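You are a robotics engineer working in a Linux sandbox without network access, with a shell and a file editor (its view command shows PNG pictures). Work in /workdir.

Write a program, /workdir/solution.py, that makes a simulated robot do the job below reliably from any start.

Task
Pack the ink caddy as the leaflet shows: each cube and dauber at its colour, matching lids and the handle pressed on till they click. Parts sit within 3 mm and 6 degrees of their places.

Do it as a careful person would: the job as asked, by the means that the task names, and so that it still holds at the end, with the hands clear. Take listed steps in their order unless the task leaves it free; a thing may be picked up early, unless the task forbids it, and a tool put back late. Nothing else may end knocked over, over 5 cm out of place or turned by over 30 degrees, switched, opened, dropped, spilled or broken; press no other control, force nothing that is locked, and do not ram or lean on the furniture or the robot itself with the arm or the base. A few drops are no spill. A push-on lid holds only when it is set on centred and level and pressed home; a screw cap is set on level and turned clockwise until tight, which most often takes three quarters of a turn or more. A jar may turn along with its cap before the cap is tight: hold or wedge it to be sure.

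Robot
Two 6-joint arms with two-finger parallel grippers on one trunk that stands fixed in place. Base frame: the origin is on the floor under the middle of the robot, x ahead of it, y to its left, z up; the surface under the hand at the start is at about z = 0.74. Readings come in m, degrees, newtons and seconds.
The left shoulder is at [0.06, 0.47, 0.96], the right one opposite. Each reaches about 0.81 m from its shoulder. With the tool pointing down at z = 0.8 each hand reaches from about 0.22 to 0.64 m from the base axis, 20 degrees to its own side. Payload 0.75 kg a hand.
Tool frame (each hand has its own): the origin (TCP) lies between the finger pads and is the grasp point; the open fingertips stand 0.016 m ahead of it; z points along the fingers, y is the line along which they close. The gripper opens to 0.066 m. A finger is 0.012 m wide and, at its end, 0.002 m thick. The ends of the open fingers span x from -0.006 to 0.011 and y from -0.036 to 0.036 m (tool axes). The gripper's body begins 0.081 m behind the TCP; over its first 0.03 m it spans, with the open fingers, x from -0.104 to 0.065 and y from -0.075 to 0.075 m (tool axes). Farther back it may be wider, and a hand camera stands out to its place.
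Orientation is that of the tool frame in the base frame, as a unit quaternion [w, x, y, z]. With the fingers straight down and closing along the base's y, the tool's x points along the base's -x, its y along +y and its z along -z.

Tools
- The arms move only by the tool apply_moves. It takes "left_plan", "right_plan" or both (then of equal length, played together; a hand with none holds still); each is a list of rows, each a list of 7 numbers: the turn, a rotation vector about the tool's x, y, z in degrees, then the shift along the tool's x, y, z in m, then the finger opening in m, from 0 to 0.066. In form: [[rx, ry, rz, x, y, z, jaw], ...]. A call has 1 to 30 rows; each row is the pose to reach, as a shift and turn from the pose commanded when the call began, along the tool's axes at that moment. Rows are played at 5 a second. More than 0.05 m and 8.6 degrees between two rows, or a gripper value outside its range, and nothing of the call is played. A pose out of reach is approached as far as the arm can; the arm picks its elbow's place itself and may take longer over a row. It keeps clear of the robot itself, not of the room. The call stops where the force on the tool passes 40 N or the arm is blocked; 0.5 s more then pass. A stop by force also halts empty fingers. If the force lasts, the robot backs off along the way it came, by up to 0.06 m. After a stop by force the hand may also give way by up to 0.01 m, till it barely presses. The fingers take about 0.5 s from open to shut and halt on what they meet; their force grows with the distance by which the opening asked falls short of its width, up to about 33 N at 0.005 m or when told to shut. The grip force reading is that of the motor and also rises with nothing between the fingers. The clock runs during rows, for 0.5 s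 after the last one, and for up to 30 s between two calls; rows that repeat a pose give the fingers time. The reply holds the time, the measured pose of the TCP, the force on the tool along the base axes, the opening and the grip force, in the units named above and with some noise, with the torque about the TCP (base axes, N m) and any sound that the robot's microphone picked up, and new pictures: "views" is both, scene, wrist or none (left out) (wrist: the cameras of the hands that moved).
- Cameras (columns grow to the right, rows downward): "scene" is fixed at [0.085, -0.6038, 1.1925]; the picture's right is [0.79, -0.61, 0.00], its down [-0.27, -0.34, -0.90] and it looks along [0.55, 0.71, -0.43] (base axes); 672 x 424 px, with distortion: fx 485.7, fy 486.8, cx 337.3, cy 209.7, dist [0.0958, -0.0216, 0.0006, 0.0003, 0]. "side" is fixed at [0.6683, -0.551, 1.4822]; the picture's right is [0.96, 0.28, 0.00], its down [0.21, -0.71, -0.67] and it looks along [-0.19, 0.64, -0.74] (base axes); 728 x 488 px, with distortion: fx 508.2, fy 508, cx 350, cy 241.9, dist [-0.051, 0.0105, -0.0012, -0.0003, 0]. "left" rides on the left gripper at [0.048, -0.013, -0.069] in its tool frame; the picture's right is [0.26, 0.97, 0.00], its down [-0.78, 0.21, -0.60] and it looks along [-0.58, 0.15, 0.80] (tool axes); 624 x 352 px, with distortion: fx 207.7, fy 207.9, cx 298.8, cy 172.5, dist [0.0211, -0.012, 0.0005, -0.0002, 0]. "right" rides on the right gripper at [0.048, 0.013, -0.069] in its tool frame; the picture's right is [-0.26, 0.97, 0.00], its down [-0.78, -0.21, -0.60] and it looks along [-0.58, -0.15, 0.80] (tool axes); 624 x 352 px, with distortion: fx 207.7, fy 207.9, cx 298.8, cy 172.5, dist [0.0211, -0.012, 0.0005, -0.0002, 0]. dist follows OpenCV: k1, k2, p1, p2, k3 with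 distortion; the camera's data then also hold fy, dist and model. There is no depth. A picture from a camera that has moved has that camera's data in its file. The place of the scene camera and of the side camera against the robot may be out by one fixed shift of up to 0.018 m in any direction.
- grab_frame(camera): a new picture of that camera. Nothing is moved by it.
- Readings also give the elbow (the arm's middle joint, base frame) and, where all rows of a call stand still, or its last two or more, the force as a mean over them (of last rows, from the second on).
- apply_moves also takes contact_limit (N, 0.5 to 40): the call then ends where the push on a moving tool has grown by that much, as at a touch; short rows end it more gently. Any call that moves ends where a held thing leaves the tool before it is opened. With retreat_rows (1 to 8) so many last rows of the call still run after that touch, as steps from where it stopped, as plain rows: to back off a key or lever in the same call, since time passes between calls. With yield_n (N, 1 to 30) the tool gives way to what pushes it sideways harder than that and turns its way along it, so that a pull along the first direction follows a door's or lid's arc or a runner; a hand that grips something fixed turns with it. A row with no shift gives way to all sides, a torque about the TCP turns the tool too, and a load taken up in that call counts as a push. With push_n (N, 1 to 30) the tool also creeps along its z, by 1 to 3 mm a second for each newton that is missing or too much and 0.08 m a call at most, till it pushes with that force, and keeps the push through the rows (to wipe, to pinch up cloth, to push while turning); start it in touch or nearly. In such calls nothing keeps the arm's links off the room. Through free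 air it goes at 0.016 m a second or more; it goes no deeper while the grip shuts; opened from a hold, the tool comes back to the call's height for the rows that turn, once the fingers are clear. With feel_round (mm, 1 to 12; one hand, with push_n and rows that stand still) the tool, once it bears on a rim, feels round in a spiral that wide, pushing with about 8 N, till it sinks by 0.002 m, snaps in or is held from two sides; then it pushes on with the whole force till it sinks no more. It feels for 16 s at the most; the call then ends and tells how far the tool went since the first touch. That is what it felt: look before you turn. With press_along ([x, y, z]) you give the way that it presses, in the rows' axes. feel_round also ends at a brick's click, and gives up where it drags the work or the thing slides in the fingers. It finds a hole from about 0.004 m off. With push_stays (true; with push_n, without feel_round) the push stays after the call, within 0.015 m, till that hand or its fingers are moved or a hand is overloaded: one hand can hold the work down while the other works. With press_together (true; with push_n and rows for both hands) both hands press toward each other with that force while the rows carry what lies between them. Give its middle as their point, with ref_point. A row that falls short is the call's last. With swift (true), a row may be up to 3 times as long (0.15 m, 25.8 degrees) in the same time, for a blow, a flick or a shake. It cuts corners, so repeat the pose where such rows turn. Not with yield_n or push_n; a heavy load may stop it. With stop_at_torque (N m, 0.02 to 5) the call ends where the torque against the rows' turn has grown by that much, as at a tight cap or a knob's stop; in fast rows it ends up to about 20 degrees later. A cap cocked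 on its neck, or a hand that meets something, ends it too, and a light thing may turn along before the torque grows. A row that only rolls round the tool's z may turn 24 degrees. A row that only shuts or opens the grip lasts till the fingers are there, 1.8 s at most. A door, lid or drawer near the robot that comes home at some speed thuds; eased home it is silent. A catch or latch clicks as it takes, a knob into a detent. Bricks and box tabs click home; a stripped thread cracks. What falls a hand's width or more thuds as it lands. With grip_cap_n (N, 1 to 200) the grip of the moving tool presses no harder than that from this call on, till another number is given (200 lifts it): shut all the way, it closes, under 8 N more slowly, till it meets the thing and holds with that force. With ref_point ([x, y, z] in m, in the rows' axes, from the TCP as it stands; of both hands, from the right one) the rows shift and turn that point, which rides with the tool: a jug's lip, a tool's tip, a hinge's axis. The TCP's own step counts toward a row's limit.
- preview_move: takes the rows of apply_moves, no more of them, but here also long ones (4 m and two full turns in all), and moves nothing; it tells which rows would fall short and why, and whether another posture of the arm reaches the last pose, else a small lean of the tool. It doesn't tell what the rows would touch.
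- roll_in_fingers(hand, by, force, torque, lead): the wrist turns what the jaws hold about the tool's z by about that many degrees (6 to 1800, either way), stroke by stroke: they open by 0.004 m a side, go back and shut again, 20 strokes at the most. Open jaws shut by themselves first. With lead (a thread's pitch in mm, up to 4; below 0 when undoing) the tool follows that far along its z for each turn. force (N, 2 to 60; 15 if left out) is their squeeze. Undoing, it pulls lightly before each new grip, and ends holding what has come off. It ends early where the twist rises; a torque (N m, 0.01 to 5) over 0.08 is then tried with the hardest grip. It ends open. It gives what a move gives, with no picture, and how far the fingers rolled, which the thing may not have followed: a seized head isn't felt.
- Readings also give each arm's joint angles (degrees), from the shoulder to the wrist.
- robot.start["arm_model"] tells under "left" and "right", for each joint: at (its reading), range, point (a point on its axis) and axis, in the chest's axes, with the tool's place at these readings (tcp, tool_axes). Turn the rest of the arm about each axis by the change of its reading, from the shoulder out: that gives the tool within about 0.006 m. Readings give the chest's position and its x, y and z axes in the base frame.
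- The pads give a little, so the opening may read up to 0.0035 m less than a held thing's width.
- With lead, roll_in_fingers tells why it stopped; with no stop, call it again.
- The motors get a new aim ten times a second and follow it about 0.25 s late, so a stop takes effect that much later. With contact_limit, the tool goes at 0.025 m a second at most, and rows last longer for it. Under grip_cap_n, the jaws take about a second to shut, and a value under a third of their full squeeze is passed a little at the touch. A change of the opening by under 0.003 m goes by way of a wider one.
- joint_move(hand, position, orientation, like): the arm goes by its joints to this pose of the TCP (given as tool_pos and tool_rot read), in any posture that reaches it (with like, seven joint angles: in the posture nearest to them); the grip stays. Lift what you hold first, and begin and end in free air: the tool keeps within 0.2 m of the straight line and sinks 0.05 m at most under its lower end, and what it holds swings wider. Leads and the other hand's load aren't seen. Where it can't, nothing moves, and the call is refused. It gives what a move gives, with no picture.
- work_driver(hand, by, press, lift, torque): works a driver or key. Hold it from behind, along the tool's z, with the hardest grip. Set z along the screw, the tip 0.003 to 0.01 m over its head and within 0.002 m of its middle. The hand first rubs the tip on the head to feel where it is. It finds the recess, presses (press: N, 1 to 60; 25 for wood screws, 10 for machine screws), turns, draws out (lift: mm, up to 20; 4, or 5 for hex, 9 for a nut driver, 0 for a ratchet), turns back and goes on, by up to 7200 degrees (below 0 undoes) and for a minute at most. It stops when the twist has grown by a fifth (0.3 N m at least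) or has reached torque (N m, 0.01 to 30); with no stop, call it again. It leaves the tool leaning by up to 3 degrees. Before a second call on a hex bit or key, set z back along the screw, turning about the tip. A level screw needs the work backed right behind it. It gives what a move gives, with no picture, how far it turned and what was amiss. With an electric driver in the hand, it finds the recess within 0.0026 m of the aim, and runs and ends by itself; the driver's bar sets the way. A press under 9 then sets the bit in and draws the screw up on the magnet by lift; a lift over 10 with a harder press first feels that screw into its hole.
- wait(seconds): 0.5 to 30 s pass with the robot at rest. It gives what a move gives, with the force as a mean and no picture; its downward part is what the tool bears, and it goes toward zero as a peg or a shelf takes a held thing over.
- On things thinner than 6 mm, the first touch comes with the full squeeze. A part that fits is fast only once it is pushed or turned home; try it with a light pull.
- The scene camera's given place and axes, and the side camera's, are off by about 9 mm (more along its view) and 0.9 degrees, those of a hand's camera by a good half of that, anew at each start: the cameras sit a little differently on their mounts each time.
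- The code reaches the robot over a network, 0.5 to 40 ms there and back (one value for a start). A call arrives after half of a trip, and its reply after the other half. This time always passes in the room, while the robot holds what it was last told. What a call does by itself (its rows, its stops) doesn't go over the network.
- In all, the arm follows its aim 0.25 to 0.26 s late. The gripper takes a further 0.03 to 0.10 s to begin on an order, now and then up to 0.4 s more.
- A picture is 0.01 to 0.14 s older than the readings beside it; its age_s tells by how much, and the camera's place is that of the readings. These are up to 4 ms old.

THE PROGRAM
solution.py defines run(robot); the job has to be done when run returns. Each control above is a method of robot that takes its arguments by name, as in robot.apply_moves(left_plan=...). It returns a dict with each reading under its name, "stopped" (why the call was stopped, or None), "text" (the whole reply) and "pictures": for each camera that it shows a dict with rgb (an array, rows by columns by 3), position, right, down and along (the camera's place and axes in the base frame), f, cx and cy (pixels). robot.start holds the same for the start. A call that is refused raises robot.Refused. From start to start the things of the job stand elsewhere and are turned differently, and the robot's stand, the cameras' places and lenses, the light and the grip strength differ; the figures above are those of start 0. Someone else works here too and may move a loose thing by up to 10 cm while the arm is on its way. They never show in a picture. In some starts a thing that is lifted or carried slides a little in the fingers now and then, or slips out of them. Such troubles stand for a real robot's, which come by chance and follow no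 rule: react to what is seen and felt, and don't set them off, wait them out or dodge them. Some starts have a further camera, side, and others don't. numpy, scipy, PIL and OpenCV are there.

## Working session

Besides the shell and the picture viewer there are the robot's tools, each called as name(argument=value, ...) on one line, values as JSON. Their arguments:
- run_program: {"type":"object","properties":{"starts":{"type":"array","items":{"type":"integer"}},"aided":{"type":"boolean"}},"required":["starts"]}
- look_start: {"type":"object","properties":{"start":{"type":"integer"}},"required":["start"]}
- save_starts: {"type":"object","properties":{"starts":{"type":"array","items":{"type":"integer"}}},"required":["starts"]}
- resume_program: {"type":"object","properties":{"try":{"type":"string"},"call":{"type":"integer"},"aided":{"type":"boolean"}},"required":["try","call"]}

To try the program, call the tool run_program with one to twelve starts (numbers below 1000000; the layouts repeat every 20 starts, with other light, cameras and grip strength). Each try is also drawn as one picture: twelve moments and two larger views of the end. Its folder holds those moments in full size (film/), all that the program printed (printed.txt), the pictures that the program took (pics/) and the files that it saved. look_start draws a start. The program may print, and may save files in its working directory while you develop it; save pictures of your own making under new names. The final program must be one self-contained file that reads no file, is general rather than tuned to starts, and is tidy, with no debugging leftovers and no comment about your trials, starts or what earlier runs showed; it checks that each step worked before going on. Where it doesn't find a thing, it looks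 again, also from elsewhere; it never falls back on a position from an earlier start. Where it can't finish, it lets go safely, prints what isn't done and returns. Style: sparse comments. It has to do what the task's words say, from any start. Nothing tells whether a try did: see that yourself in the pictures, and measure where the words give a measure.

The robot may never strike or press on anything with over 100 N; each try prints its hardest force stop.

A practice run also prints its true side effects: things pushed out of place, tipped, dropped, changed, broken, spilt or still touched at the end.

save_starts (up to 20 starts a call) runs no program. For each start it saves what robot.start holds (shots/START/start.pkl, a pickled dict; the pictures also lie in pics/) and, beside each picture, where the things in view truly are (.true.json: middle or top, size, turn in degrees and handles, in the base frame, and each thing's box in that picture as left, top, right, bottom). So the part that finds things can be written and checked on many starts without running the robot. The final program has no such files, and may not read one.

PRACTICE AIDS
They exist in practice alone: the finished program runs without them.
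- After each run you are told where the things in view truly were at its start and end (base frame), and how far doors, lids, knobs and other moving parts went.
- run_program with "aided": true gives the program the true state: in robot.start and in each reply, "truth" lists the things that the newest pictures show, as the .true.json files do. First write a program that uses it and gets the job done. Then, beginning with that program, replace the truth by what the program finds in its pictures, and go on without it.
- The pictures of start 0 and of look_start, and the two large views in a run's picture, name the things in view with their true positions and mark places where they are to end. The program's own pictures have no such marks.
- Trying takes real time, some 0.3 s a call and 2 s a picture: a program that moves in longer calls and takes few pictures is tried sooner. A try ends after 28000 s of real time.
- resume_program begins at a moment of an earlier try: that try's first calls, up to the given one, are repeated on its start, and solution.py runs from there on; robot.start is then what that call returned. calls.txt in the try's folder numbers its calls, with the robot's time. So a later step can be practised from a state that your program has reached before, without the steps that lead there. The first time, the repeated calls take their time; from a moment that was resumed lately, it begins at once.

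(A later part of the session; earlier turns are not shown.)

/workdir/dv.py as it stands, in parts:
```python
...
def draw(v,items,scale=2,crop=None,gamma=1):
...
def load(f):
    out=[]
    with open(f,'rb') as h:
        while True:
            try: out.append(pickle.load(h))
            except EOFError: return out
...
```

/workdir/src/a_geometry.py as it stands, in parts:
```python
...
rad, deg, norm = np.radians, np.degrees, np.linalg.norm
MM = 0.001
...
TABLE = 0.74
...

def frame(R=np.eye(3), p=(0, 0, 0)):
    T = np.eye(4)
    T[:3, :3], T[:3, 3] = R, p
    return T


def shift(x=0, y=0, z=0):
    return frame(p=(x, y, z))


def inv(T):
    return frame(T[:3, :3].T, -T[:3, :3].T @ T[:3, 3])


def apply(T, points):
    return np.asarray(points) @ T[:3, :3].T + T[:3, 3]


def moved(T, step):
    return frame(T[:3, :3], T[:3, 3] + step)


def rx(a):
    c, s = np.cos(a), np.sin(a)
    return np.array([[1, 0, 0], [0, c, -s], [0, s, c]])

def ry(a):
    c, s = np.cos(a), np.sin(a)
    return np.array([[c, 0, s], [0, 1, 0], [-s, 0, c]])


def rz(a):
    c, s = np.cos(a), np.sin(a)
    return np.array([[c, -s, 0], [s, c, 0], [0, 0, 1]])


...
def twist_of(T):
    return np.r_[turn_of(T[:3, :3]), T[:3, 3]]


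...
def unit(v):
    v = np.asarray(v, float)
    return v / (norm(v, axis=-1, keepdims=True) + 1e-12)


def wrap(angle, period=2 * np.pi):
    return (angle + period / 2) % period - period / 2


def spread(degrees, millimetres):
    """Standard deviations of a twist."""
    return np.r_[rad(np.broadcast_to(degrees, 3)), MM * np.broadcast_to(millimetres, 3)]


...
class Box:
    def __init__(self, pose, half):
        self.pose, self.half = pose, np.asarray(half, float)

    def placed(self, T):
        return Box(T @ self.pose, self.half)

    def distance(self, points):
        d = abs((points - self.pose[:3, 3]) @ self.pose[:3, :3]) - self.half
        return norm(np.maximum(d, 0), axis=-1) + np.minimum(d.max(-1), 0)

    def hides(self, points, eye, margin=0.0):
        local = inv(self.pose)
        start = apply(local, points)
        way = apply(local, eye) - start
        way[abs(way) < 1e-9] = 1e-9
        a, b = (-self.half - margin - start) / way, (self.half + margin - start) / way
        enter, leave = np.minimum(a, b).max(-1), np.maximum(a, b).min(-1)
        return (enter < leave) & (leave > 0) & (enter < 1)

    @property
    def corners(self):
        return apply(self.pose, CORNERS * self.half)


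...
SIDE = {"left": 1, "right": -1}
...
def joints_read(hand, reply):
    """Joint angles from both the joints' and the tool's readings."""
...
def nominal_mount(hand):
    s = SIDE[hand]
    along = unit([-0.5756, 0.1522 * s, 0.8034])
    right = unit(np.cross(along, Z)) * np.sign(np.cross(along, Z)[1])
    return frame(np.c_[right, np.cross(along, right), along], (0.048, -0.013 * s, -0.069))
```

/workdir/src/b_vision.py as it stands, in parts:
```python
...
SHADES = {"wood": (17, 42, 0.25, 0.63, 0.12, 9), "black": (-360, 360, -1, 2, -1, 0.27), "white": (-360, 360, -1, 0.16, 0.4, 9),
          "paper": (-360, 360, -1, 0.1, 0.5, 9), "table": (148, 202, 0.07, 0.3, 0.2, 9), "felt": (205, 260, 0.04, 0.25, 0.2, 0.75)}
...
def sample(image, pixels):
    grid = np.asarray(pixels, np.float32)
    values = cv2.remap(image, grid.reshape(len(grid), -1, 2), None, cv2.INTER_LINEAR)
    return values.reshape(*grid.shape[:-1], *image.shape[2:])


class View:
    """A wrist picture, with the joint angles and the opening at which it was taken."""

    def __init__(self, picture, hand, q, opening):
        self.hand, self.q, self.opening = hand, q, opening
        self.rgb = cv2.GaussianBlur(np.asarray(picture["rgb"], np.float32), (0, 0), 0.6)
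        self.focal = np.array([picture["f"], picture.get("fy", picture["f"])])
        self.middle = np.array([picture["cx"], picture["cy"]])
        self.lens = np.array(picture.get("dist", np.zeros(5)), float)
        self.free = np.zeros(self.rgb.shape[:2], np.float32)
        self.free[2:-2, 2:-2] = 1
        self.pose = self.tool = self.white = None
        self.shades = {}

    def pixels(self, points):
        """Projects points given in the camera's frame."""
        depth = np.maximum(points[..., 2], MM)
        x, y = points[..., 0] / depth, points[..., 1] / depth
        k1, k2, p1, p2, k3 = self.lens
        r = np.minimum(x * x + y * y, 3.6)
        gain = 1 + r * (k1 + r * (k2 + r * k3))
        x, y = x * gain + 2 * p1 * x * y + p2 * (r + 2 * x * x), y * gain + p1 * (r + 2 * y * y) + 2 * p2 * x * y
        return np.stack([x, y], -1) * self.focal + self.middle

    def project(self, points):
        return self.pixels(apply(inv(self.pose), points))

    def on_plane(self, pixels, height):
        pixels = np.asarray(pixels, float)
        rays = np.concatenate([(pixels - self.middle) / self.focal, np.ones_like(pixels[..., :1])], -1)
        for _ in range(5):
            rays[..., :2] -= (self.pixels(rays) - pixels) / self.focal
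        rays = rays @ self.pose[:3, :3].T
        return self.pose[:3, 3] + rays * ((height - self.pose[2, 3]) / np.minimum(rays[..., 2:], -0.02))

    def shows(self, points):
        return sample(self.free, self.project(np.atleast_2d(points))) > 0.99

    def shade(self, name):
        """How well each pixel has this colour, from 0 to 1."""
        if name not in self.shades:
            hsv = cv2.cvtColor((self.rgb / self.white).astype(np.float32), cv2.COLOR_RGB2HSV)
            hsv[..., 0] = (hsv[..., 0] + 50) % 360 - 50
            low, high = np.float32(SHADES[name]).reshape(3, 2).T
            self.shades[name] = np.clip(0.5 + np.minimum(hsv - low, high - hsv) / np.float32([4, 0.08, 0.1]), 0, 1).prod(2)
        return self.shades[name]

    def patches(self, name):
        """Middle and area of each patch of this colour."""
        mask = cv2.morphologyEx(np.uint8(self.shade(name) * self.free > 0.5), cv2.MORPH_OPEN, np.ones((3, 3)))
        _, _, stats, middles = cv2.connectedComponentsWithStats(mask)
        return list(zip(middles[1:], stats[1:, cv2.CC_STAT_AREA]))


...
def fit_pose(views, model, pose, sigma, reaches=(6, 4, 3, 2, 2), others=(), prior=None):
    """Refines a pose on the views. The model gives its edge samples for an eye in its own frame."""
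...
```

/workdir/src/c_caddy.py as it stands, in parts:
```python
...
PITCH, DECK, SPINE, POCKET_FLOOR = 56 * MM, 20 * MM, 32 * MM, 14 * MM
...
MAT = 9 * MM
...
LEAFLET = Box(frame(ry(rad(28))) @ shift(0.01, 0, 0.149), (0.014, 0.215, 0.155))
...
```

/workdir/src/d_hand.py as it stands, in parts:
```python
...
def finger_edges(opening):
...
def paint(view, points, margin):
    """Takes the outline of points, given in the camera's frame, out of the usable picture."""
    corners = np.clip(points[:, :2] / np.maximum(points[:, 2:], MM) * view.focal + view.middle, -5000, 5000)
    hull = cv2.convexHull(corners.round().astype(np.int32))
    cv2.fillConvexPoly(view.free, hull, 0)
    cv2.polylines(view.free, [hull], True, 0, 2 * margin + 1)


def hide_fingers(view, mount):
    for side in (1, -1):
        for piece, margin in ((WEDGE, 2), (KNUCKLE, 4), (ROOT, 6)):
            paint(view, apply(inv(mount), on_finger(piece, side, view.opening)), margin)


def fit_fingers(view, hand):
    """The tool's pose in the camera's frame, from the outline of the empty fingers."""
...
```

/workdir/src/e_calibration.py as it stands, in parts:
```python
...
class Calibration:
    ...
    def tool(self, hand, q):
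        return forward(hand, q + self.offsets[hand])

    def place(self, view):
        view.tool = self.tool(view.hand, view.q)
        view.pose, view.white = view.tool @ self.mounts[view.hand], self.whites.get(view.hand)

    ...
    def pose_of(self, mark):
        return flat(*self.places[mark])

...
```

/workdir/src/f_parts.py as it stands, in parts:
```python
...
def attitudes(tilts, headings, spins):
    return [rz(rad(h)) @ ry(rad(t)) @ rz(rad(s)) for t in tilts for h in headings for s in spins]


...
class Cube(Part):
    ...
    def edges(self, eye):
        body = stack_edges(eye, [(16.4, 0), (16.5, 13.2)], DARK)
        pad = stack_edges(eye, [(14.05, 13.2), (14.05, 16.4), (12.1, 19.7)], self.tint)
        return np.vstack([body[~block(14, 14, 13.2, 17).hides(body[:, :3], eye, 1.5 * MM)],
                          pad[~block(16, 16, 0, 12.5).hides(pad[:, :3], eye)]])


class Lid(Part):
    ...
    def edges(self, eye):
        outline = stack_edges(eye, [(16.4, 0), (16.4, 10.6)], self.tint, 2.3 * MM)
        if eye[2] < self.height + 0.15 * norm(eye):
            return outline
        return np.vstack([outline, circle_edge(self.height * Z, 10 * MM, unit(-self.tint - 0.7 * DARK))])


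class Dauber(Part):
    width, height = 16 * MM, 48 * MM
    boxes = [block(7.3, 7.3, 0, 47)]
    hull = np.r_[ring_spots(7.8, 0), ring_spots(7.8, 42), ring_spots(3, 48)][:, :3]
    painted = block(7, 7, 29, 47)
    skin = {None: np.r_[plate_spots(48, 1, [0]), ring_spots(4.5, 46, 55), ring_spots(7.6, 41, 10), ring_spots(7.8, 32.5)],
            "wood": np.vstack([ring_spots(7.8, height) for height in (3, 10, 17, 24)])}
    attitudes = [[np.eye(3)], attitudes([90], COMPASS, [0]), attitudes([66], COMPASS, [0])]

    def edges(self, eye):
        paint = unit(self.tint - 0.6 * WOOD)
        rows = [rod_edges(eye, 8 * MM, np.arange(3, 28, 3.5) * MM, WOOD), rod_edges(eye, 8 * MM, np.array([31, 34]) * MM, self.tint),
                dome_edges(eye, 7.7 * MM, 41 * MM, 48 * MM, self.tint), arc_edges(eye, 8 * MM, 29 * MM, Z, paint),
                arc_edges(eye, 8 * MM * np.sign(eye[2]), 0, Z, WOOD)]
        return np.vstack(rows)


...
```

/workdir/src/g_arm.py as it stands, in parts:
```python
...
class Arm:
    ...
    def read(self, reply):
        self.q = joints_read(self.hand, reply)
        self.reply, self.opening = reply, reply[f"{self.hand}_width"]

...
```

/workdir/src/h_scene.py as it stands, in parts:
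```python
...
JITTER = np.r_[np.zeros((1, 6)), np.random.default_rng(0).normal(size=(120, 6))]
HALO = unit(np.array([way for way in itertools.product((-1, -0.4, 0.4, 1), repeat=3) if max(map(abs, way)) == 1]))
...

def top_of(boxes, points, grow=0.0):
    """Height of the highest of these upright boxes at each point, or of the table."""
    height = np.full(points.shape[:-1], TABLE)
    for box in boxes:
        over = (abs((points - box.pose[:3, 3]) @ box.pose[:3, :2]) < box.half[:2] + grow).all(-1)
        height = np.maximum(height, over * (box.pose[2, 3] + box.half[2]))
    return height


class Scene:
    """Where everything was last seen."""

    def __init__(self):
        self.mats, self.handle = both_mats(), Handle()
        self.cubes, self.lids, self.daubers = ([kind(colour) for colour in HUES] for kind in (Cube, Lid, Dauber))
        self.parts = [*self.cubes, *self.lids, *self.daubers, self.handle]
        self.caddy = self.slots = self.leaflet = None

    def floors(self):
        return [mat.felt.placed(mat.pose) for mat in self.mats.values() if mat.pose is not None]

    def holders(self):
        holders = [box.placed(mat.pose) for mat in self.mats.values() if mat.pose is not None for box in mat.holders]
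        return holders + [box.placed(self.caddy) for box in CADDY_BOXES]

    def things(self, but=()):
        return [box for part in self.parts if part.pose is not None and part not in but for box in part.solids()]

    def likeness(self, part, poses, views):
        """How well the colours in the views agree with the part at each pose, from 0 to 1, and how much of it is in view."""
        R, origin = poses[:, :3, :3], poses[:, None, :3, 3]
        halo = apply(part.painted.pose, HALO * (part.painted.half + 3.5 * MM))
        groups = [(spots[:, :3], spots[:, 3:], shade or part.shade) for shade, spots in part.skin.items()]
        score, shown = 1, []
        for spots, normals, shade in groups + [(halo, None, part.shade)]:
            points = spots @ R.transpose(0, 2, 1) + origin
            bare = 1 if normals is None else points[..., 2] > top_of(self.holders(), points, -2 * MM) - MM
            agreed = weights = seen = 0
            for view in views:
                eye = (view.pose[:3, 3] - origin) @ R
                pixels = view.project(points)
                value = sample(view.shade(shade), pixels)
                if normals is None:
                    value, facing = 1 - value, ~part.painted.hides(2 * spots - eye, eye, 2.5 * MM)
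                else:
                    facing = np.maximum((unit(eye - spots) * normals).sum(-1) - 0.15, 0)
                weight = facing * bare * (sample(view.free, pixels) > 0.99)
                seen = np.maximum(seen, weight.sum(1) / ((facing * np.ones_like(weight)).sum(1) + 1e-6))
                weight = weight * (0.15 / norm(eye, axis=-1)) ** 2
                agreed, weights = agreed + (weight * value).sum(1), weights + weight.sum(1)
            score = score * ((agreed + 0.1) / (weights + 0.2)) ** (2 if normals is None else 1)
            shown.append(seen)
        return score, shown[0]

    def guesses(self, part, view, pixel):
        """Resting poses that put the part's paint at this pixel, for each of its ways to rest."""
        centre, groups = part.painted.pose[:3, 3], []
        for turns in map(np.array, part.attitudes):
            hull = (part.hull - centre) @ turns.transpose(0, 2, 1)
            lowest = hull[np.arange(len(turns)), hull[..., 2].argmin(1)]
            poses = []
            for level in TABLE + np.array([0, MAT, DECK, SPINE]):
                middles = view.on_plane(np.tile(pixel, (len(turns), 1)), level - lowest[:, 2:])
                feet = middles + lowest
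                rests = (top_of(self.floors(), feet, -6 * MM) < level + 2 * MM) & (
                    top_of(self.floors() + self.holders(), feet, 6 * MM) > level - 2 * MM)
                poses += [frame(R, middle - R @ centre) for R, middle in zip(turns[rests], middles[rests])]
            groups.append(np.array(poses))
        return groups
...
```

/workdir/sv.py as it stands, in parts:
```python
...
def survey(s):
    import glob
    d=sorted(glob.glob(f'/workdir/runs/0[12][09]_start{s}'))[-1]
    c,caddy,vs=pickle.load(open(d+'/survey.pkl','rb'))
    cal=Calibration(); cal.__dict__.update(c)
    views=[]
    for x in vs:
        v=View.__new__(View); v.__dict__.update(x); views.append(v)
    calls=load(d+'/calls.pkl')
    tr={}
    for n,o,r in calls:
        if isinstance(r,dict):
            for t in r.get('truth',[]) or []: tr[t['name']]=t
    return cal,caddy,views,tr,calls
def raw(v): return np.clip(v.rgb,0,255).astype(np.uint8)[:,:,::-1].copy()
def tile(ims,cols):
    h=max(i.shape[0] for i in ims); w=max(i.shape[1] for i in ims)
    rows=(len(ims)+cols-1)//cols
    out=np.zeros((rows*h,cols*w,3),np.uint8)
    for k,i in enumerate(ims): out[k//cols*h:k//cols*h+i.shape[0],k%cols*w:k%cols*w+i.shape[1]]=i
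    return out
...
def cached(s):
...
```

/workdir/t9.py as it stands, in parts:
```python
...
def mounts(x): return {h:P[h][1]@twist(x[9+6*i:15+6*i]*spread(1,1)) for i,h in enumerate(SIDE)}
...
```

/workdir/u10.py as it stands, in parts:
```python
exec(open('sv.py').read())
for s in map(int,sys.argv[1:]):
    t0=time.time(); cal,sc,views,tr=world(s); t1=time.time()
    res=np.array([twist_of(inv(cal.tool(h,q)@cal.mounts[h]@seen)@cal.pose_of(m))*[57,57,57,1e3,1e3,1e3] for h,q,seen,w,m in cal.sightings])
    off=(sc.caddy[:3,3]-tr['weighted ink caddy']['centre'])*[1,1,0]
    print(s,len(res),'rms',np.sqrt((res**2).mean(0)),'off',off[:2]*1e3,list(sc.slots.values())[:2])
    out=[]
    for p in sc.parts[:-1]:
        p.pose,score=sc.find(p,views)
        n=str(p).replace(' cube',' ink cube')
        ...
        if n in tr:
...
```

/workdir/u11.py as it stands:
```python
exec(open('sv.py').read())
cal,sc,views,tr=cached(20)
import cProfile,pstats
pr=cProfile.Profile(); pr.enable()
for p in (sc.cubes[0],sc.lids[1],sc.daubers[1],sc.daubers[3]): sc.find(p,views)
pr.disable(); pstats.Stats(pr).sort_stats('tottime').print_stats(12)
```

```bash
cd /workdir && cat > ed.py <<'EOF'
def sub(f,a,b):
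    f='/workdir/'+f; s=open(f).read(); assert s.count(a)==1,(f,a,s.count(a)); open(f,'w').write(s.replace(a,b))
def between(f,a,b,new):
    f='/workdir/'+f; s=open(f).read(); assert s.count(a)==1,(f,a,s.count(a)); i=s.index(a); j=s.index(b,i+len(a)) if b else len(s); open(f,'w').write(s[:i]+new+s[j:])
EOF
python - <<'EOF'
from ed import *
between('src/b_vision.py','class View:','    def patches','''class View:
    """An undistorted wrist picture, with the joint angles and the opening at which it was taken."""

    def __init__(self, picture, hand, q, opening):
        self.hand, self.q, self.opening = hand, q, opening
        self.focal = np.array([picture["f"], picture.get("fy", picture["f"])])
        self.middle = np.array([picture["cx"], picture["cy"]])
        rgb = cv2.GaussianBlur(np.float32(picture["rgb"]), (0, 0), 0.55)
        lens = np.array([[self.focal[0], 0, self.middle[0]], [0, self.focal[1], self.middle[1]], [0, 0, 1]])
        grid, _ = cv2.initUndistortRectifyMap(lens, np.float64(picture.get("dist", np.zeros(5))), None, lens, rgb.shape[1::-1], cv2.CV_32FC2)
        self.rgb = np.maximum(cv2.remap(rgb, grid, None, cv2.INTER_CUBIC, borderMode=cv2.BORDER_REPLICATE), 0)
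        self.free = np.float32(((grid > 1) & (grid < np.array(rgb.shape[1::-1]) - 2)).all(2))
        self.pose = self.tool = self.white = None
        self.shades = {}

    def pixels(self, points):
        """Projects points given in the camera's frame."""
        return points[..., :2] / np.maximum(points[..., 2:], MM) * self.focal + self.middle

    def project(self, points):
        return self.pixels((points - self.pose[:3, 3]) @ self.pose[:3, :3])

    def on_plane(self, pixel, heights):
        ray = self.pose[:3, :3] @ np.r_[(pixel - self.middle) / self.focal, 1]
        return self.pose[:3, 3] + np.multiply.outer((heights - self.pose[2, 3]) / min(ray[2], -0.02), ray)

    def shows(self, points):
        return sample(self.free, self.project(np.atleast_2d(points))) > 0.99

    def shade(self, name):
        """How well each pixel has this colour, from 0 to 1."""
        if name not in self.shades:
            hue, saturation, value = cv2.split(cv2.cvtColor(self.rgb / np.float32(self.white), cv2.COLOR_RGB2HSV))
            hue[hue > 310] -= 360
            self.shades[name] = 1
            for level, low, high, soft in zip((hue, saturation, value), SHADES[name][::2], SHADES[name][1::2], (4, 0.08, 0.1)):
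                self.shades[name] *= np.clip(0.5 + np.minimum(level - low, high - level) / soft, 0, 1)
        return self.shades[name]

''')
sub('src/d_hand.py','np.clip(points[:, :2] / np.maximum(points[:, 2:], MM) * view.focal + view.middle, -5000, 5000)','np.clip(view.pixels(points), -5000, 5000)')
between('src/a_geometry.py','    def hides','    @property','''    def hides(self, points, eye, margin=0.0):
        """Whether the box lies between each point and the eye."""
        start = (points - self.pose[:3, 3]) @ self.pose[:3, :3]
        way = (eye - points) @ self.pose[:3, :3] + 1e-12
        middle, span = -start / way, (self.half + margin) / abs(way)
        enter, leave = largest(middle - span), -largest(-middle - span)
        return (enter < leave) & (leave > 0) & (enter < 1)

''')
between('src/a_geometry.py','    def distance','    def hides','''    def distance(self, points):
        beyond = abs((points - self.pose[:3, 3]) @ self.pose[:3, :3]) - self.half
        return np.sqrt(np.maximum(beyond, 0) ** 2 @ np.ones(3)) + np.minimum(largest(beyond), 0)

''')
sub('src/a_geometry.py','''def wrap(''','''def largest(v):
    return np.maximum(np.maximum(v[..., 0], v[..., 1]), v[..., 2])


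def wrap(''')
sub('src/a_geometry.py','''    return v / (norm(v, axis=-1, keepdims=True) + 1e-12)''','''    return v / np.sqrt(v * v @ np.ones((v.shape[-1], 1)) + 1e-24)''')
between('src/a_geometry.py','def frame(','def shift','''def frame(R=np.eye(3), p=(0, 0, 0)):
    """A pose, or a stack of poses."""
    T = np.zeros((*np.broadcast_shapes(np.shape(R)[:-2], np.shape(p)[:-1]), 4, 4))
    T[..., :3, :3], T[..., :3, 3], T[..., 3, 3] = R, p, 1
    return T


''')
between('src/a_geometry.py','def apply(','def rx','''def apply(T, points):
    if T.ndim > 2:
        return points @ T[..., :3, :3].swapaxes(-1, -2) + T[..., None, :3, 3]
    return np.asarray(points) @ T[:3, :3].T + T[:3, 3]


def moved(T, step):
    return frame(T[..., :3, :3], T[..., :3, 3] + step)


''')
sub('src/f_parts.py','''    return [rz(rad(h)) @ ry(rad(t)) @ rz(rad(s)) for t in tilts for h in headings for s in spins]''','''    return np.array([rz(rad(h)) @ ry(rad(t)) @ rz(rad(s)) for t in tilts for h in headings for s in spins])''')
sub('src/f_parts.py','attitudes = [[np.eye(3)], ','attitudes = [attitudes([0], [0], [0]), ')
between('src/h_scene.py','def top_of','class Scene','''def top_of(boxes, points, grow=0.0):
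    """Height of the highest of these upright boxes at each point, or of the table."""
    height = np.full(points.shape[:-1], TABLE)
    for box in boxes:
        inside = abs((points - box.pose[:3, 3]) @ box.pose[:3, :2]) < box.half[:2] + grow
        height = np.maximum(height, (inside[..., 0] & inside[..., 1]) * (box.pose[2, 3] + box.half[2]))
    return height


''')
between('src/h_scene.py','    def likeness',None,'''    def likeness(self, part, poses, views):
        """How well the colours in the views agree with the part at each pose, from 0 to 1, and how much of it is in view."""
        halo = apply(part.painted.pose, HALO * (part.painted.half + 3.5 * MM))
        groups = [(spots[:, :3], spots[:, 3:], shade or part.shade) for shade, spots in part.skin.items()]
        score, shown = 1, []
        for spots, normals, shade in groups + [(halo, None, part.shade)]:
            points = apply(poses, spots)
            bare = 1 if normals is None else points[..., 2] > top_of(self.holders(), points, -2 * MM) - MM
            agreed = weights = seen = np.zeros(len(poses))
            for view in views:
                pixels = view.project(points)
                free = sample(view.free, pixels) > 0.99
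                if not free.any():
                    continue
                eye = (view.pose[:3, 3] - poses[:, None, :3, 3]) @ poses[:, :3, :3]
                value = sample(view.shade(shade), pixels)
                if normals is None:
                    value, facing = 1 - value, ~part.painted.hides(2 * spots - eye, eye, 2.5 * MM)
                else:
                    facing = np.maximum((unit(eye - spots) * normals) @ np.ones(3) - 0.15, 0)
                weight, nearness = facing * bare * free, (0.15 / norm(eye[:, 0], axis=1)) ** 2
                seen = np.maximum(seen, weight.sum(1) / (facing.sum(1) + 1e-6))
                agreed, weights = agreed + nearness * (weight * value).sum(1), weights + nearness * weight.sum(1)
            score = score * ((agreed + 0.1) / (weights + 0.2)) ** (2 if normals is None else 1)
            shown.append(seen)
        return score, shown[0]

    def resting(self, part, turns, view, pixel):
        """Poses with these turns in which the part rests on something and its paint shows at the pixel."""
        centre, levels = part.painted.pose[:3, 3], TABLE + np.array([[0], [MAT], [DECK], [SPINE]])
        hull = apply(frame(turns), part.hull - centre)
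        lowest = hull[np.arange(len(turns)), hull[..., 2].argmin(1)]
        middles = view.on_plane(pixel, levels - lowest[:, 2])
        floor, top = top_of(self.floors(), middles + lowest, -6 * MM), top_of(self.floors() + self.holders(), middles + lowest, 6 * MM)
        return frame(turns, middles - turns @ centre)[(floor < levels + 2 * MM) & (top > levels - 2 * MM)]

    def sharpen(self, part, pose, views):
        """Fits a guessed pose to the colours and then to the edges. A level part stays level."""
        level, centre = abs(pose[2, 2]) > 0.999, part.painted.pose[:3, 3]
        for scale in (1, 0.5, 0.25):
            steps = JITTER * scale * spread([0, 0, 6] if level else [5, 5, 6], [3.5, 3.5, 0])
            turns = Rotation.from_rotvec(steps[:, :3]).as_matrix() @ pose[:3, :3]
            poses = frame(turns, apply(pose, centre) + steps[:, 3:] - turns @ centre)
            pose = poses[(self.likeness(part, poses, views)[0] - 0.003 * norm(JITTER, axis=1)).argmax()]
        sigma = spread([0.5, 0.5, 8], [3, 3, 1.2]) if level else spread(8, 3)
        return fit_pose(views, part.edges, pose, sigma, (4, 3, 2, 2), self.screens(part, pose))

    def screens(self, part, pose):
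        """The boxes that may hide some of the part."""
        return [box for box in self.holders() + self.things([part]) if box.distance(pose[:3, 3]) < 0.08]

    def find(self, part, views, within=np.inf):
        """Searches the views for the part, or only so near to its last place. Gives the best pose and how good that is."""
        patches = []
        for view, shade in itertools.product(views, {part.colour, part.shade}):
            for pixel, area in view.patches(shade):
                spot, eye = view.on_plane(pixel, TABLE + 0.02), view.pose[:3, 3]
                size = np.sqrt(area) * norm(spot - eye) / view.focal[0] / part.width
                printed = LEAFLET.placed(self.leaflet @ shift(0.012)).hides(view.on_plane(pixel, TABLE + 0.04), eye)
                astray = part.pose is not None and norm((spot - part.middle)[:2]) > within
                if 0.3 < size < 3 and norm(spot - eye) < 0.45 and not printed and not astray:
                    patches.append((view, pixel))
        best = (None, 0)
        for turns, odds in zip(part.attitudes, (1, 0.88, 0.8)):
            guesses = []
            for view in views:
                for poses in [self.resting(part, turns, view, pixel) for source, pixel in patches if source is view]:
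                    if len(poses):
                        guesses += list(poses[np.argsort(-self.likeness(part, poses, [view])[0])[:2]])
            scores = self.likeness(part, np.array(guesses), views)[0] if guesses else []
            for score, guess in sorted(zip(scores, guesses), key=lambda pair: -pair[0])[:2]:
                if score > 0.4 * best[1]:
                    close = sorted(views, key=lambda view: norm((view.pose - guess)[:3, 3]) + (self.likeness(part, guess[None], [view])[1][0] < 0.5))
                    fit = self.sharpen(part, guess, close[:3])
                    score = odds * self.likeness(part, fit.pose[None], close[:3])[0][0] * (0.3 + 0.7 * fit.share)
                    best = max(best, (fit.pose, score), key=lambda pair: pair[1])
        return best


''')
between('sv.py','    views=[]','    calls=load','''    views=[]
    pics=[r['pictures'][o['camera']] for n,o,r in load(d+'/calls.pkl') if n=='grab_frame']
    for x,p in zip(vs,pics):
        v=View(p,x['hand'],x['q'],x['opening']); v.pose,v.tool=x['pose'],x['tool']; hide_fingers(v,cal.mounts[v.hand]); views.append(v)
''')
EOF
python u11.py | tail -16
```

```text
   ncalls  tottime  percall  cumtime  percall filename:lineno(function)
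     3123    0.837    0.000    1.241    0.000 <string>:249(shade)
      864    0.792    0.001    4.126    0.005 <string>:961(likeness)
     2772    0.686    0.000    0.757    0.000 <string>:933(top_of)
     4824    0.417    0.000    0.417    0.000 <string>:235(pixels)
     2215    0.403    0.000    0.499    0.000 <string>:124(hides)
     6932    0.342    0.000    0.342    0.000 {remap}
     5726    0.248    0.000    0.257    0.000 <string>:37(apply)
     4685    0.187    0.000    0.241    0.000 <string>:90(unit)
       77    0.184    0.002    0.184    0.002 {split}
    21342    0.181    0.000    0.181    0.000 {method 'reduce' of 'numpy.ufunc' objects}
     3480    0.175    0.000    0.568    0.000 <string>:239(project)
       77    0.169    0.002    0.169    0.002 {cvtColor}
```

```bash
cd /workdir && export OMP_NUM_THREADS=1 OPENBLAS_NUM_THREADS=1; (python u10.py 20 21 22 23 24 25 26 27 28 29 > v/o1.txt & python u10.py 30 31 32 33 34 35 36 37 38 39 > v/o2.txt; wait); cat v/o1.txt v/o2.txt | sed 's/ dauber/D/g; s/tilt 0\/0//g'
```

```text
20 14 rms [0.24 0.31 0.13 0.5  0.45 0.79] off [3.8  1.01] [(1, -1), (0, -1)]
    5.4 22.5 orangeD 0.31 [  4.  11. -14.] tilt 93/0; greenD 0.07 [-130.  -87.    4.] tilt 90/76; blueD 0.45 [-3.  1.  1.] 
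21 14 rms [0.28 0.34 0.12 0.43 0.43 0.76] off [ 4.06 -2.95] [(-1, 1), (0, 1)]
    3.9 11.6 orangeD 0.33 [-1. -1.  1.] ; greenD 0.26 [-0. -0.  0.] ; blueD 0.29 [ 1. -1.  1.] ; purpleD 0.24 [ 1. -2.  1.] 
22 13 rms [0.28 0.34 0.14 0.41 0.58 0.35] off [3.61 4.05] [(1, -1), (0, -1)]
    4.6 19.8 purple cube 0.48 [-4.  2. -4.] tilt 0/18; orange lid 0.74 [ 4. -1. -1.] tilt 20/19; redD 0.37 [-3.  3. -0.] ; yellowD 0.44 [-3.  1. -0.] ; greenD 0.43 [-1.  2.  0.] ; blueD 0.41 [-4.  2.  0.] ; purpleD 0.33 [-2.  1. -0.] 
23 16 rms [0.31 0.42 0.22 0.83 1.89 0.77] off [ 2.12 -6.66] [(-1, 1), (0, 1)]
    5.4 21.0 orange cube 0.68 [ 5. -0.  1.] ; blue cube 0.75 [5. 0. 0.] ; purple cube 0.69 [5. 2. 1.] ; redD 0.48 [ 5. -1. -0.] ; orangeD 0.43 [ 2. -2.  0.] ; greenD 0.39 [ 2. -2.  1.] ; blueD 0.61 [ 6. -2.  1.] tilt 92/90; purpleD 0.43 [ 4. -1.  0.] 
24 14 rms [0.23 0.43 0.11 0.84 0.46 0.8 ] off [-4.35 -0.25] [(-1, 1), (0, 1)]
    5.2 20.4 purple cube 0.51 [ 2. -0.  2.] tilt 26/14; orange lid 0.12 [173. 302.   6.] tilt 17/0; redD 0.44 [-0.  0.  0.] ; orangeD 0.30 [  6.  12. -14.] tilt 91/0; yellowD 0.42 [ 1. -0. -0.] ; greenD 0.29 [-0. -0.  0.] ; purpleD 0.28 [-0. -0.  0.] 
25 12 rms [0.18 0.37 0.13 0.49 0.42 0.5 ] off [-6.21  2.8 ] [(1, -1), (0, -1)]
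    4.2 18.6 green cube 0.65 [-0. -0.  1.] tilt 6/0; orange lid 0.32 [ 2. -2.  1.] ; orangeD 0.44 [-1.  1.  1.] ; blueD 0.41 [-2.  0.  1.] 
26 15 rms [0.21 0.36 0.19 0.8  1.06 0.69] off [-0.92 -0.7 ] [(-1, 1), (0, 1)]
    4.9 18.1 purple cube 0.40 [-2.  1.  1.] tilt 32/19; red lid 0.21 [0. 1. 1.] ; yellow lid 0.11 [ 16. 225.   7.] tilt 20/0; purple lid 0.38 [ 0.5  -0.26  0.76]; redD 0.40 [-1. -0.  1.] ; orangeD 0.26 [-5. 13.  8.] tilt 55/0; greenD 0.30 [ 2.  2. -0.] ; blueD 0.41 [-0.  1.  0.] ; purpleD 0.30 [-1.  1.  0.] 
27 14 rms [0.28 0.37 0.13 0.44 0.54 0.88] off [2.81 1.38] [(-1, 1), (0, 1)]
    6.1 19.4 orange lid 0.73 [ 1. -0.  2.] tilt 22/15; redD 0.63 [ 1. -0.  0.] tilt 97/90; yellowD 0.34 [ 0. -1.  0.] ; blueD 0.38 [ 1. -0. -0.] ; purpleD 0.43 [ 1. -0. -0.] 
28 16 rms [0.2  0.36 0.13 0.99 0.98 1.25] off [4.67 4.94] [(-1, 1), (0, 1)]
    5.1 16.3 red cube 0.55 [-5. -2.  3.] tilt 21/21; orange cube 0.72 [-5.  0.  0.] ; yellow cube 0.65 [-4. -1.  2.] tilt 22/22; blue cube 0.82 [-5. -1.  1.] ; purple cube 0.72 [-5. -1.  0.] ; red lid 0.82 [6. 2. 0.] ; orange lid 0.74 [6. 2. 2.] ; redD 0.47 [-6.  2.  1.] ; orangeD 0.37 [-4.  0.  1.] ; yellowD 0.40 [-5.  1.  1.] ; blueD 0.39 [-3.  2.  0.] ; purpleD 0.45 [-5.  0.  1.] 
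29 13 rms [0.28 0.4  0.21 0.49 0.85 0.7 ] off [-0.95 -0.8 ] [(1, -1), (0, -1)]
    2.8 11.3 red cube 0.33 [-2. -0.  5.] tilt 16/0; orange lid 0.12 [285. 285.   5.] tilt 20/0; orangeD 0.38 [-0.  0.  1.] ; greenD 0.36 [ 0. -1.  1.] ; blueD 0.26 [1. 0. 0.] ; purpleD 0.35 [ 4. -1. -9.] 
30 15 rms [0.24 0.33 0.15 1.3  0.96 0.73] off [ 2.42 -4.08] [(-1, 1), (0, 1)]
    5.0 21.8 orange cube 0.69 [5. 1. 1.] ; purple cube 0.64 [5. 2. 2.] tilt 27/25; green lid 0.44 [ 0.43 -0.21  0.76]; redD 0.49 [ 5. -0.  0.] ; orangeD 0.30 [ 3. -2.  0.] ; greenD 0.38 [ 3. -2. -0.] ; blueD 0.39 [ 5. -1.  1.] ; purpleD 0.49 [ 4. -2. -0.] tilt 91/90
31 15 rms [0.24 0.3  0.07 0.63 1.14 0.8 ] off [ 3.46 -0.36] [(-1, 1), (0, 1)]
    4.0 12.2 orange cube 0.67 [ 4. -1.  2.] ; green cube 0.46 [ 3. -3. -1.] tilt 8/0; redD 0.65 [ 4. -3.  1.] tilt 95/90; greenD 0.33 [ 3.  0. -0.] ; blueD 0.37 [ 4. -2.  0.] ; purpleD 0.43 [ 2. -2.  1.] 
32 14 rms [0.33 0.38 0.23 1.   1.01 0.96] off [0.69 0.44] [(1, -1), (0, -1)]
    4.4 20.6 red cube 0.51 [-6. -1.  1.] tilt 14/18; greenD 0.44 [-0.  1. -0.] ; blueD 0.33 [-1.  1.  0.] ; purpleD 0.29 [-1.  2. -0.] 
33 14 rms [0.25 0.38 0.26 0.51 0.91 0.48] off [ 3.13 -1.55] [(1, -1), (0, -1)]
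    5.6 20.0 green cube 0.60 [-0. -2.  1.] tilt 13/20; orangeD 0.30 [ 0. -0.  0.] ; blueD 0.44 [ 3. -0.  0.] 
34 15 rms [0.26 0.35 0.22 0.58 0.67 0.51] off [ 0.12 -2.57] [(1, -1), (0, -1)]
    5.4 20.5 yellow lid 0.15 [ 31. 107.  -2.] tilt 16/0; blue lid 0.12 [0.49 0.05 0.76]; purpleD 0.34 [1. 1. 0.] 
35 14 rms [0.33 0.38 0.14 0.39 1.1  0.56] off [ 2.42 -1.72] [(1, -1), (0, -1)]
    5.7 16.9 redD 0.35 [ 1.  1. -0.] ; orangeD 0.28 [ 1.  0. -0.] ; yellowD 0.39 [ 3.  0. -0.] ; greenD 0.21 [ 1. -0.  0.] ; blueD 0.29 [ 2. -1. -0.] ; purpleD 0.36 [ 1.  0. -1.] 
36 13 rms [0.37 0.5  0.29 0.7  1.07 1.19] off [-5.68  1.96] [(1, -1), (0, -1)]
    5.7 18.5 orangeD 0.30 [-2.  0.  1.] ; greenD 0.36 [-1. -1.  1.] ; blueD 0.31 [-1.  0.  1.] ; purpleD 0.26 [-0. -1.  0.] 
37 14 rms [0.39 0.39 0.23 2.27 1.6  2.69] off [2.87 7.73] [(1, -1), (0, -1)]
    6.5 17.9 red cube 0.33 [-6. -1.  7.] tilt 15/0; orange cube 0.75 [-5.  1.  1.] ; purple cube 0.66 [-5. -0.  0.] ; red lid 0.57 [8. 4. 1.] ; orange lid 0.59 [ 8. -1. -9.] ; yellow lid 0.63 [5. 6. 3.] tilt 0/17; green lid 0.44 [ 0.42 -0.08  0.75]; blue lid 0.43 [ 0.38 -0.18  0.75]; redD 0.36 [-5.  2. -0.] ; orangeD 0.25 [-10.  15.   9.] tilt 65/0; greenD 0.10 [-147.  -62.    8.] tilt 65/90; blueD 0.37 [-6.  2.  0.] ; purpleD 0.27 [-4.  2.  0.] 
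38 15 rms [0.31 0.36 0.19 0.5  0.84 0.86] off [ 3.1  -1.13] [(1, -1), (0, -1)]
    4.6 16.8 redD 0.36 [0. 1. 0.] ; orangeD 0.32 [ 0. -0.  0.] ; yellowD 0.42 [1. 0. 1.] ; greenD 0.33 [0. 0. 0.] ; blueD 0.37 [ 1.  2. -0.] ; purpleD 0.29 [0. 1. 0.] 
39 14 rms [0.28 0.38 0.23 0.76 1.04 0.78] off [-6.12 -1.86] [(1, -1), (0, -1)]
    3.0 11.9 redD 0.39 [ 3.  0. -1.] ; greenD 0.43 [ 2. -1.  0.] tilt 95/90; blueD 0.39 [ 2. -2. -0.] ; purpleD 0.36 [ 2. -0. -0.] 
```

```bash
cd /workdir && cat > u12.py <<'EOF'
exec(open('sv.py').read())
for s in (20,28,37,23):
    old,caddy,views,tr,calls=survey(s); r=calls[0][2]; print(r['chest position'],r['chest axes'],r['arm_model']['left'].keys() if s==20 else '', deg(old.offsets['left']),deg(old.offsets['right']))
cal,sc,views,tr=cached(37)
print(deg(cal.offsets['left']),deg(cal.offsets['right']))
for h,q,seen,w,m in cal.sightings: print(h,m,cal.tool(h,q)[:3,3],twist_of(inv(cal.tool(h,q)@cal.mounts[h]@seen)@cal.pose_of(m))*[57,57,57,1e3,1e3,1e3])
ims=[]
for s,n in ((24,'orange lid'),(26,'yellow lid'),(29,'orange lid'),(34,'yellow lid'),(20,'green dauber'),(37,'green dauber'),(20,'orange dauber'),(29,'red ink cube')):
    cal,sc,views,tr=cached(s); p=np.array(tr[n]['centre'])+(sc.caddy[:3,3]-tr['weighted ink caddy']['centre'])*[1,1,0]
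    vs=sorted([v for v in views if v.shows(p)[0]],key=lambda v:norm(v.pose[:3,3]-p))[:3]
    for k in range(3):
        v=vs[min(k,len(vs)-1)]; x,y=v.project(p).astype(int); sh=v.shade(('pale ' if 'lid' in n else '')+n.split()[0])
        cr=lambda a: cv2.resize(cv2.copyMakeBorder(a,40,40,40,40,0)[y:y+80,x:x+80],None,fx=2.6,fy=2.6,interpolation=cv2.INTER_NEAREST)
        ims.append((k,np.vstack([cr(raw(v)),cr(cv2.cvtColor((sh*255).astype(np.uint8),cv2.COLOR_GRAY2BGR))])))
cv2.imwrite('v/a.png',tile([i for k in range(3) for j,i in ims if j==k],8))
EOF
python u12.py
```

```text
[-0.0001, 0.0, 0.9599] [[1.0, 0.0004, 0.0], [-0.0004, 1.0, 0.0], [0.0, 0.0, 1.0]] dict_keys(['at', 'range', 'point', 'axis', 'slides', 'tcp', 'tool_axes']) [-1.93 -0.1  -0.19  4.01 -0.31  0.85] [ 0.32  0.27 -0.42 -0.77 -1.82 -3.24]
[-0.0001, 0.0001, 0.9601] [[1.0, 0.0, 0.0], [0.0, 1.0, 0.0], [0.0, 0.0, 1.0]]  [-2.06 -0.21  0.1   3.17  0.77  0.88] [-0.45 -0.01 -0.25  3.04 -2.48 -1.06]
[0.0, 0.0, 0.9601] [[1.0, 0.0, 0.0], [0.0, 1.0, 0.0], [0.0, 0.0, 1.0]]  [ 1.06  0.22 -0.2  -3.81  0.63  0.93] [-0.89 -3.03  3.7   5.54 -4.09  0.42]
[0.0, -0.0002, 0.96] [[1.0, 0.0, 0.0], [0.0, 1.0, 0.0], [0.0, 0.0, 1.0]]  [-0.    0.1  -0.19  1.86 -1.94 -1.81] [ 0.07  0.1   0.05 -1.99  0.94 -4.54]
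[ 0.4   0.03  0.07 -3.63  0.59  1.35] [-0.74 -1.19  0.56  4.82 -3.87 -0.5 ]
right caddy [ 0.44 -0.02  0.94] [-0.41  1.08 -0.18 -6.04  0.56 -8.85]
right caddy [0.49 0.02 0.88] [-0.46  0.15 -0.12  0.36 -0.35  2.25]
left caddy [0.45 0.09 0.93] [-0.42 -0.24  0.16  0.25 -0.31 -0.38]
left caddy [0.49 0.11 0.87] [-0.21 -0.18  0.02  0.13 -0.35 -0.52]
right left [0.49 0.02 0.88] [-0.47 -0.18 -0.21  0.16  0.26  1.99]
left left [0.45 0.09 0.93] [ 0.06 -0.51  0.06  0.38  0.19 -1.05]
left left [0.49 0.11 0.87] [-0.   -0.19  0.01 -0.16 -0.07 -0.15]
left left [0.6  0.31 0.92] [ 0.09  0.03 -0.14 -0.05 -0.03  0.4 ]
left left [0.58 0.44 0.92] [ 0.01  0.29 -0.09 -0.45  0.02  0.96]
left left [0.46 0.34 0.93] [ 0.02 -0.1   0.13  0.35 -0.18  0.03]
left left [0.32 0.33 0.93] [ 0.06  0.02 -0.03 -0.39 -0.07  0.04]
right right [ 0.44 -0.02  0.94] [-0.16  0.07 -0.65  0.36 -3.91 -2.23]
right right [ 0.45 -0.24  0.93] [-0.6  -0.57 -0.17 -1.57 -0.05 -2.51]
right right [ 0.32 -0.24  0.93] [-0.95  0.26 -0.36  5.7   4.42 -0.06]
```

View /workdir/v/a.png

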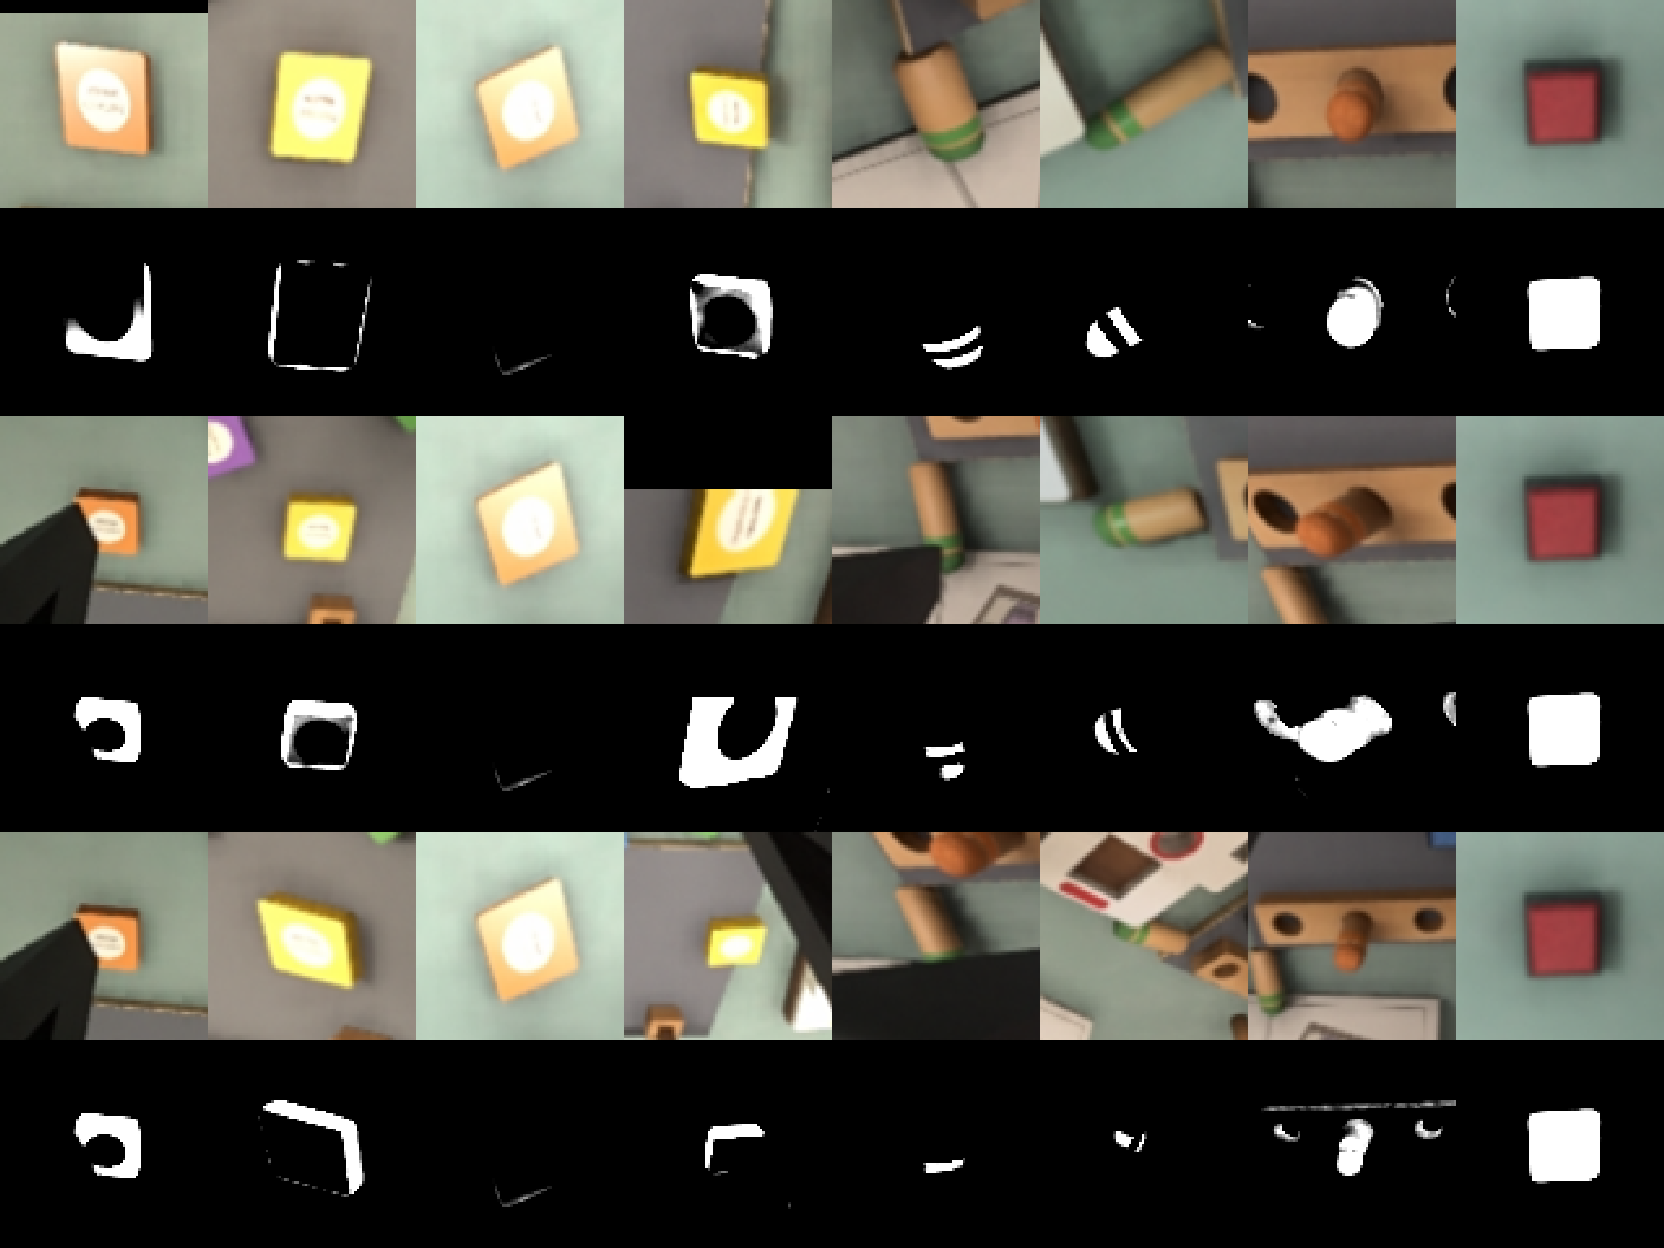

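```bash
cd /workdir && cat > u13.py <<'EOF'
exec(open('sv.py').read())
ims=[]
for s in range(20,40):
    old,caddy,views,tr,calls=survey(s); r=calls[0][2]; o=[]
    for h in SIDE:
        v=View(r['pictures'][h],h,joints_read(h,r),r[h+'_width']); f=fit_fingers(v,h)
        o.append(f"{f.share:.2f} {twist_of(f.pose@nominal_mount(h))*[57,57,57,1e3,1e3,1e3]}")
        if s==37: ims.append(draw(v,[(lambda e:finger_edges(v.opening),f.pose)],1.5))
    print(s,*o)
cal,sc,views,tr=cached(37)
for k in (0,2,3,4): ims.append(draw(views[k],[(caddy_edges,sc.caddy),(sc.mats['right'].edges,sc.mats['right'].pose)],1.5))
cv2.imwrite('v/a.png',tile(ims,2))
EOF
python u13.py
```

```text
20 0.96 [ 0.48 -0.33  0.11 -3.14  0.31  4.09] 0.92 [ 0.07  0.61 -0.18  2.8   6.95  2.95]
21 0.94 [-0.25 -0.17  0.18  0.79 -2.18 -1.69] 0.96 [ 0.34  0.02 -0.06  0.34  2.11  0.77]
22 0.92 [-0.07 -0.36  0.01  2.67 -3.96 -0.19] 0.93 [ 0.22 -0.06 -0.06  2.46 -3.22  4.64]
23 0.94 [ 0.35  0.49 -0.23 -2.76 -4.04  0.74] 0.95 [ 0.05 -0.08  0.1  -0.35 -0.48  5.7 ]
24 0.95 [-0.03 -0.19  0.28 -2.19 -3.55  7.82] 0.96 [ 0.49  0.32 -0.05  3.23 -2.52  5.35]
25 0.95 [ 0.33 -0.53 -0.05 -3.3   3.88 -4.38] 0.95 [-0.11 -0.14  0.22 -0.18 -1.09  5.61]
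26 0.92 [ 0.35  0.01  0.24 -0.53  0.6  -2.46] 0.96 [ -0.13   0.03   0.73   1.41  -4.62 -11.76]
27 0.97 [ 0.35 -0.15  0.02 -2.43  0.08 -7.37] 0.96 [ 0.33 -0.32 -0.46  2.69  2.2   7.53]
28 0.93 [  0.07  -0.1   -0.37   5.05   5.45 -11.05] 0.94 [ 0.57  0.03  0.09 -1.81 -2.99  2.95]
29 0.91 [  0.7   -0.24   0.05  -1.92  -0.12 -10.39] 0.97 [ 0.33 -0.1   0.16 -6.17 -4.05 -0.55]
30 0.92 [ 0.02 -0.18  0.21 -0.85  2.85  6.58] 0.97 [ 0.53  0.07  0.25 -0.38 -1.68 -2.52]
31 0.64 [ 0.28 -0.2   0.26  1.62 -9.11 -2.12] 0.96 [ 0.38  0.47 -0.56 -1.46 -0.81  9.1 ]
32 0.95 [ 0.72 -0.11 -0.25  1.97  1.79 -4.91] 0.97 [  0.33   0.52   0.23   1.84   0.76 -12.31]
33 0.95 [ 0.19 -0.1   0.27 -0.08 -3.   -4.24] 0.94 [ 0.48  0.23  0.15 -1.1  -1.96  3.14]
34 0.97 [ 0.27 -0.19  0.11  0.29  3.68  5.52] 0.95 [ 0.43  0.06  0.1   3.18 -0.15 10.88]
35 0.94 [ 0.41 -0.37 -0.48 -2.39 -3.09  0.05] 0.92 [ 0.37  0.47  0.11 -2.03  1.72  0.14]
36 0.93 [ 0.05  0.19 -0.49 -0.89 -6.36 -0.03] 0.93 [ 0.66 -0.37  0.41 -4.79 -0.41 -2.29]
37 0.94 [ 0.33 -0.31  0.   -1.66 -4.06  9.84] 0.97 [-0.06  0.01  0.11 -2.36 -6.23 -0.65]
38 0.95 [ 0.29  0.01  0.22 -1.61  0.85 12.31] 0.96 [ 0.17 -0.28 -0.22  1.21  0.13  3.47]
39 0.96 [ 0.17  0.04 -0.46  4.17 -1.6   4.93] 0.92 [-0.09 -0.08 -0.59  1.07 -1.03  1.07]
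```

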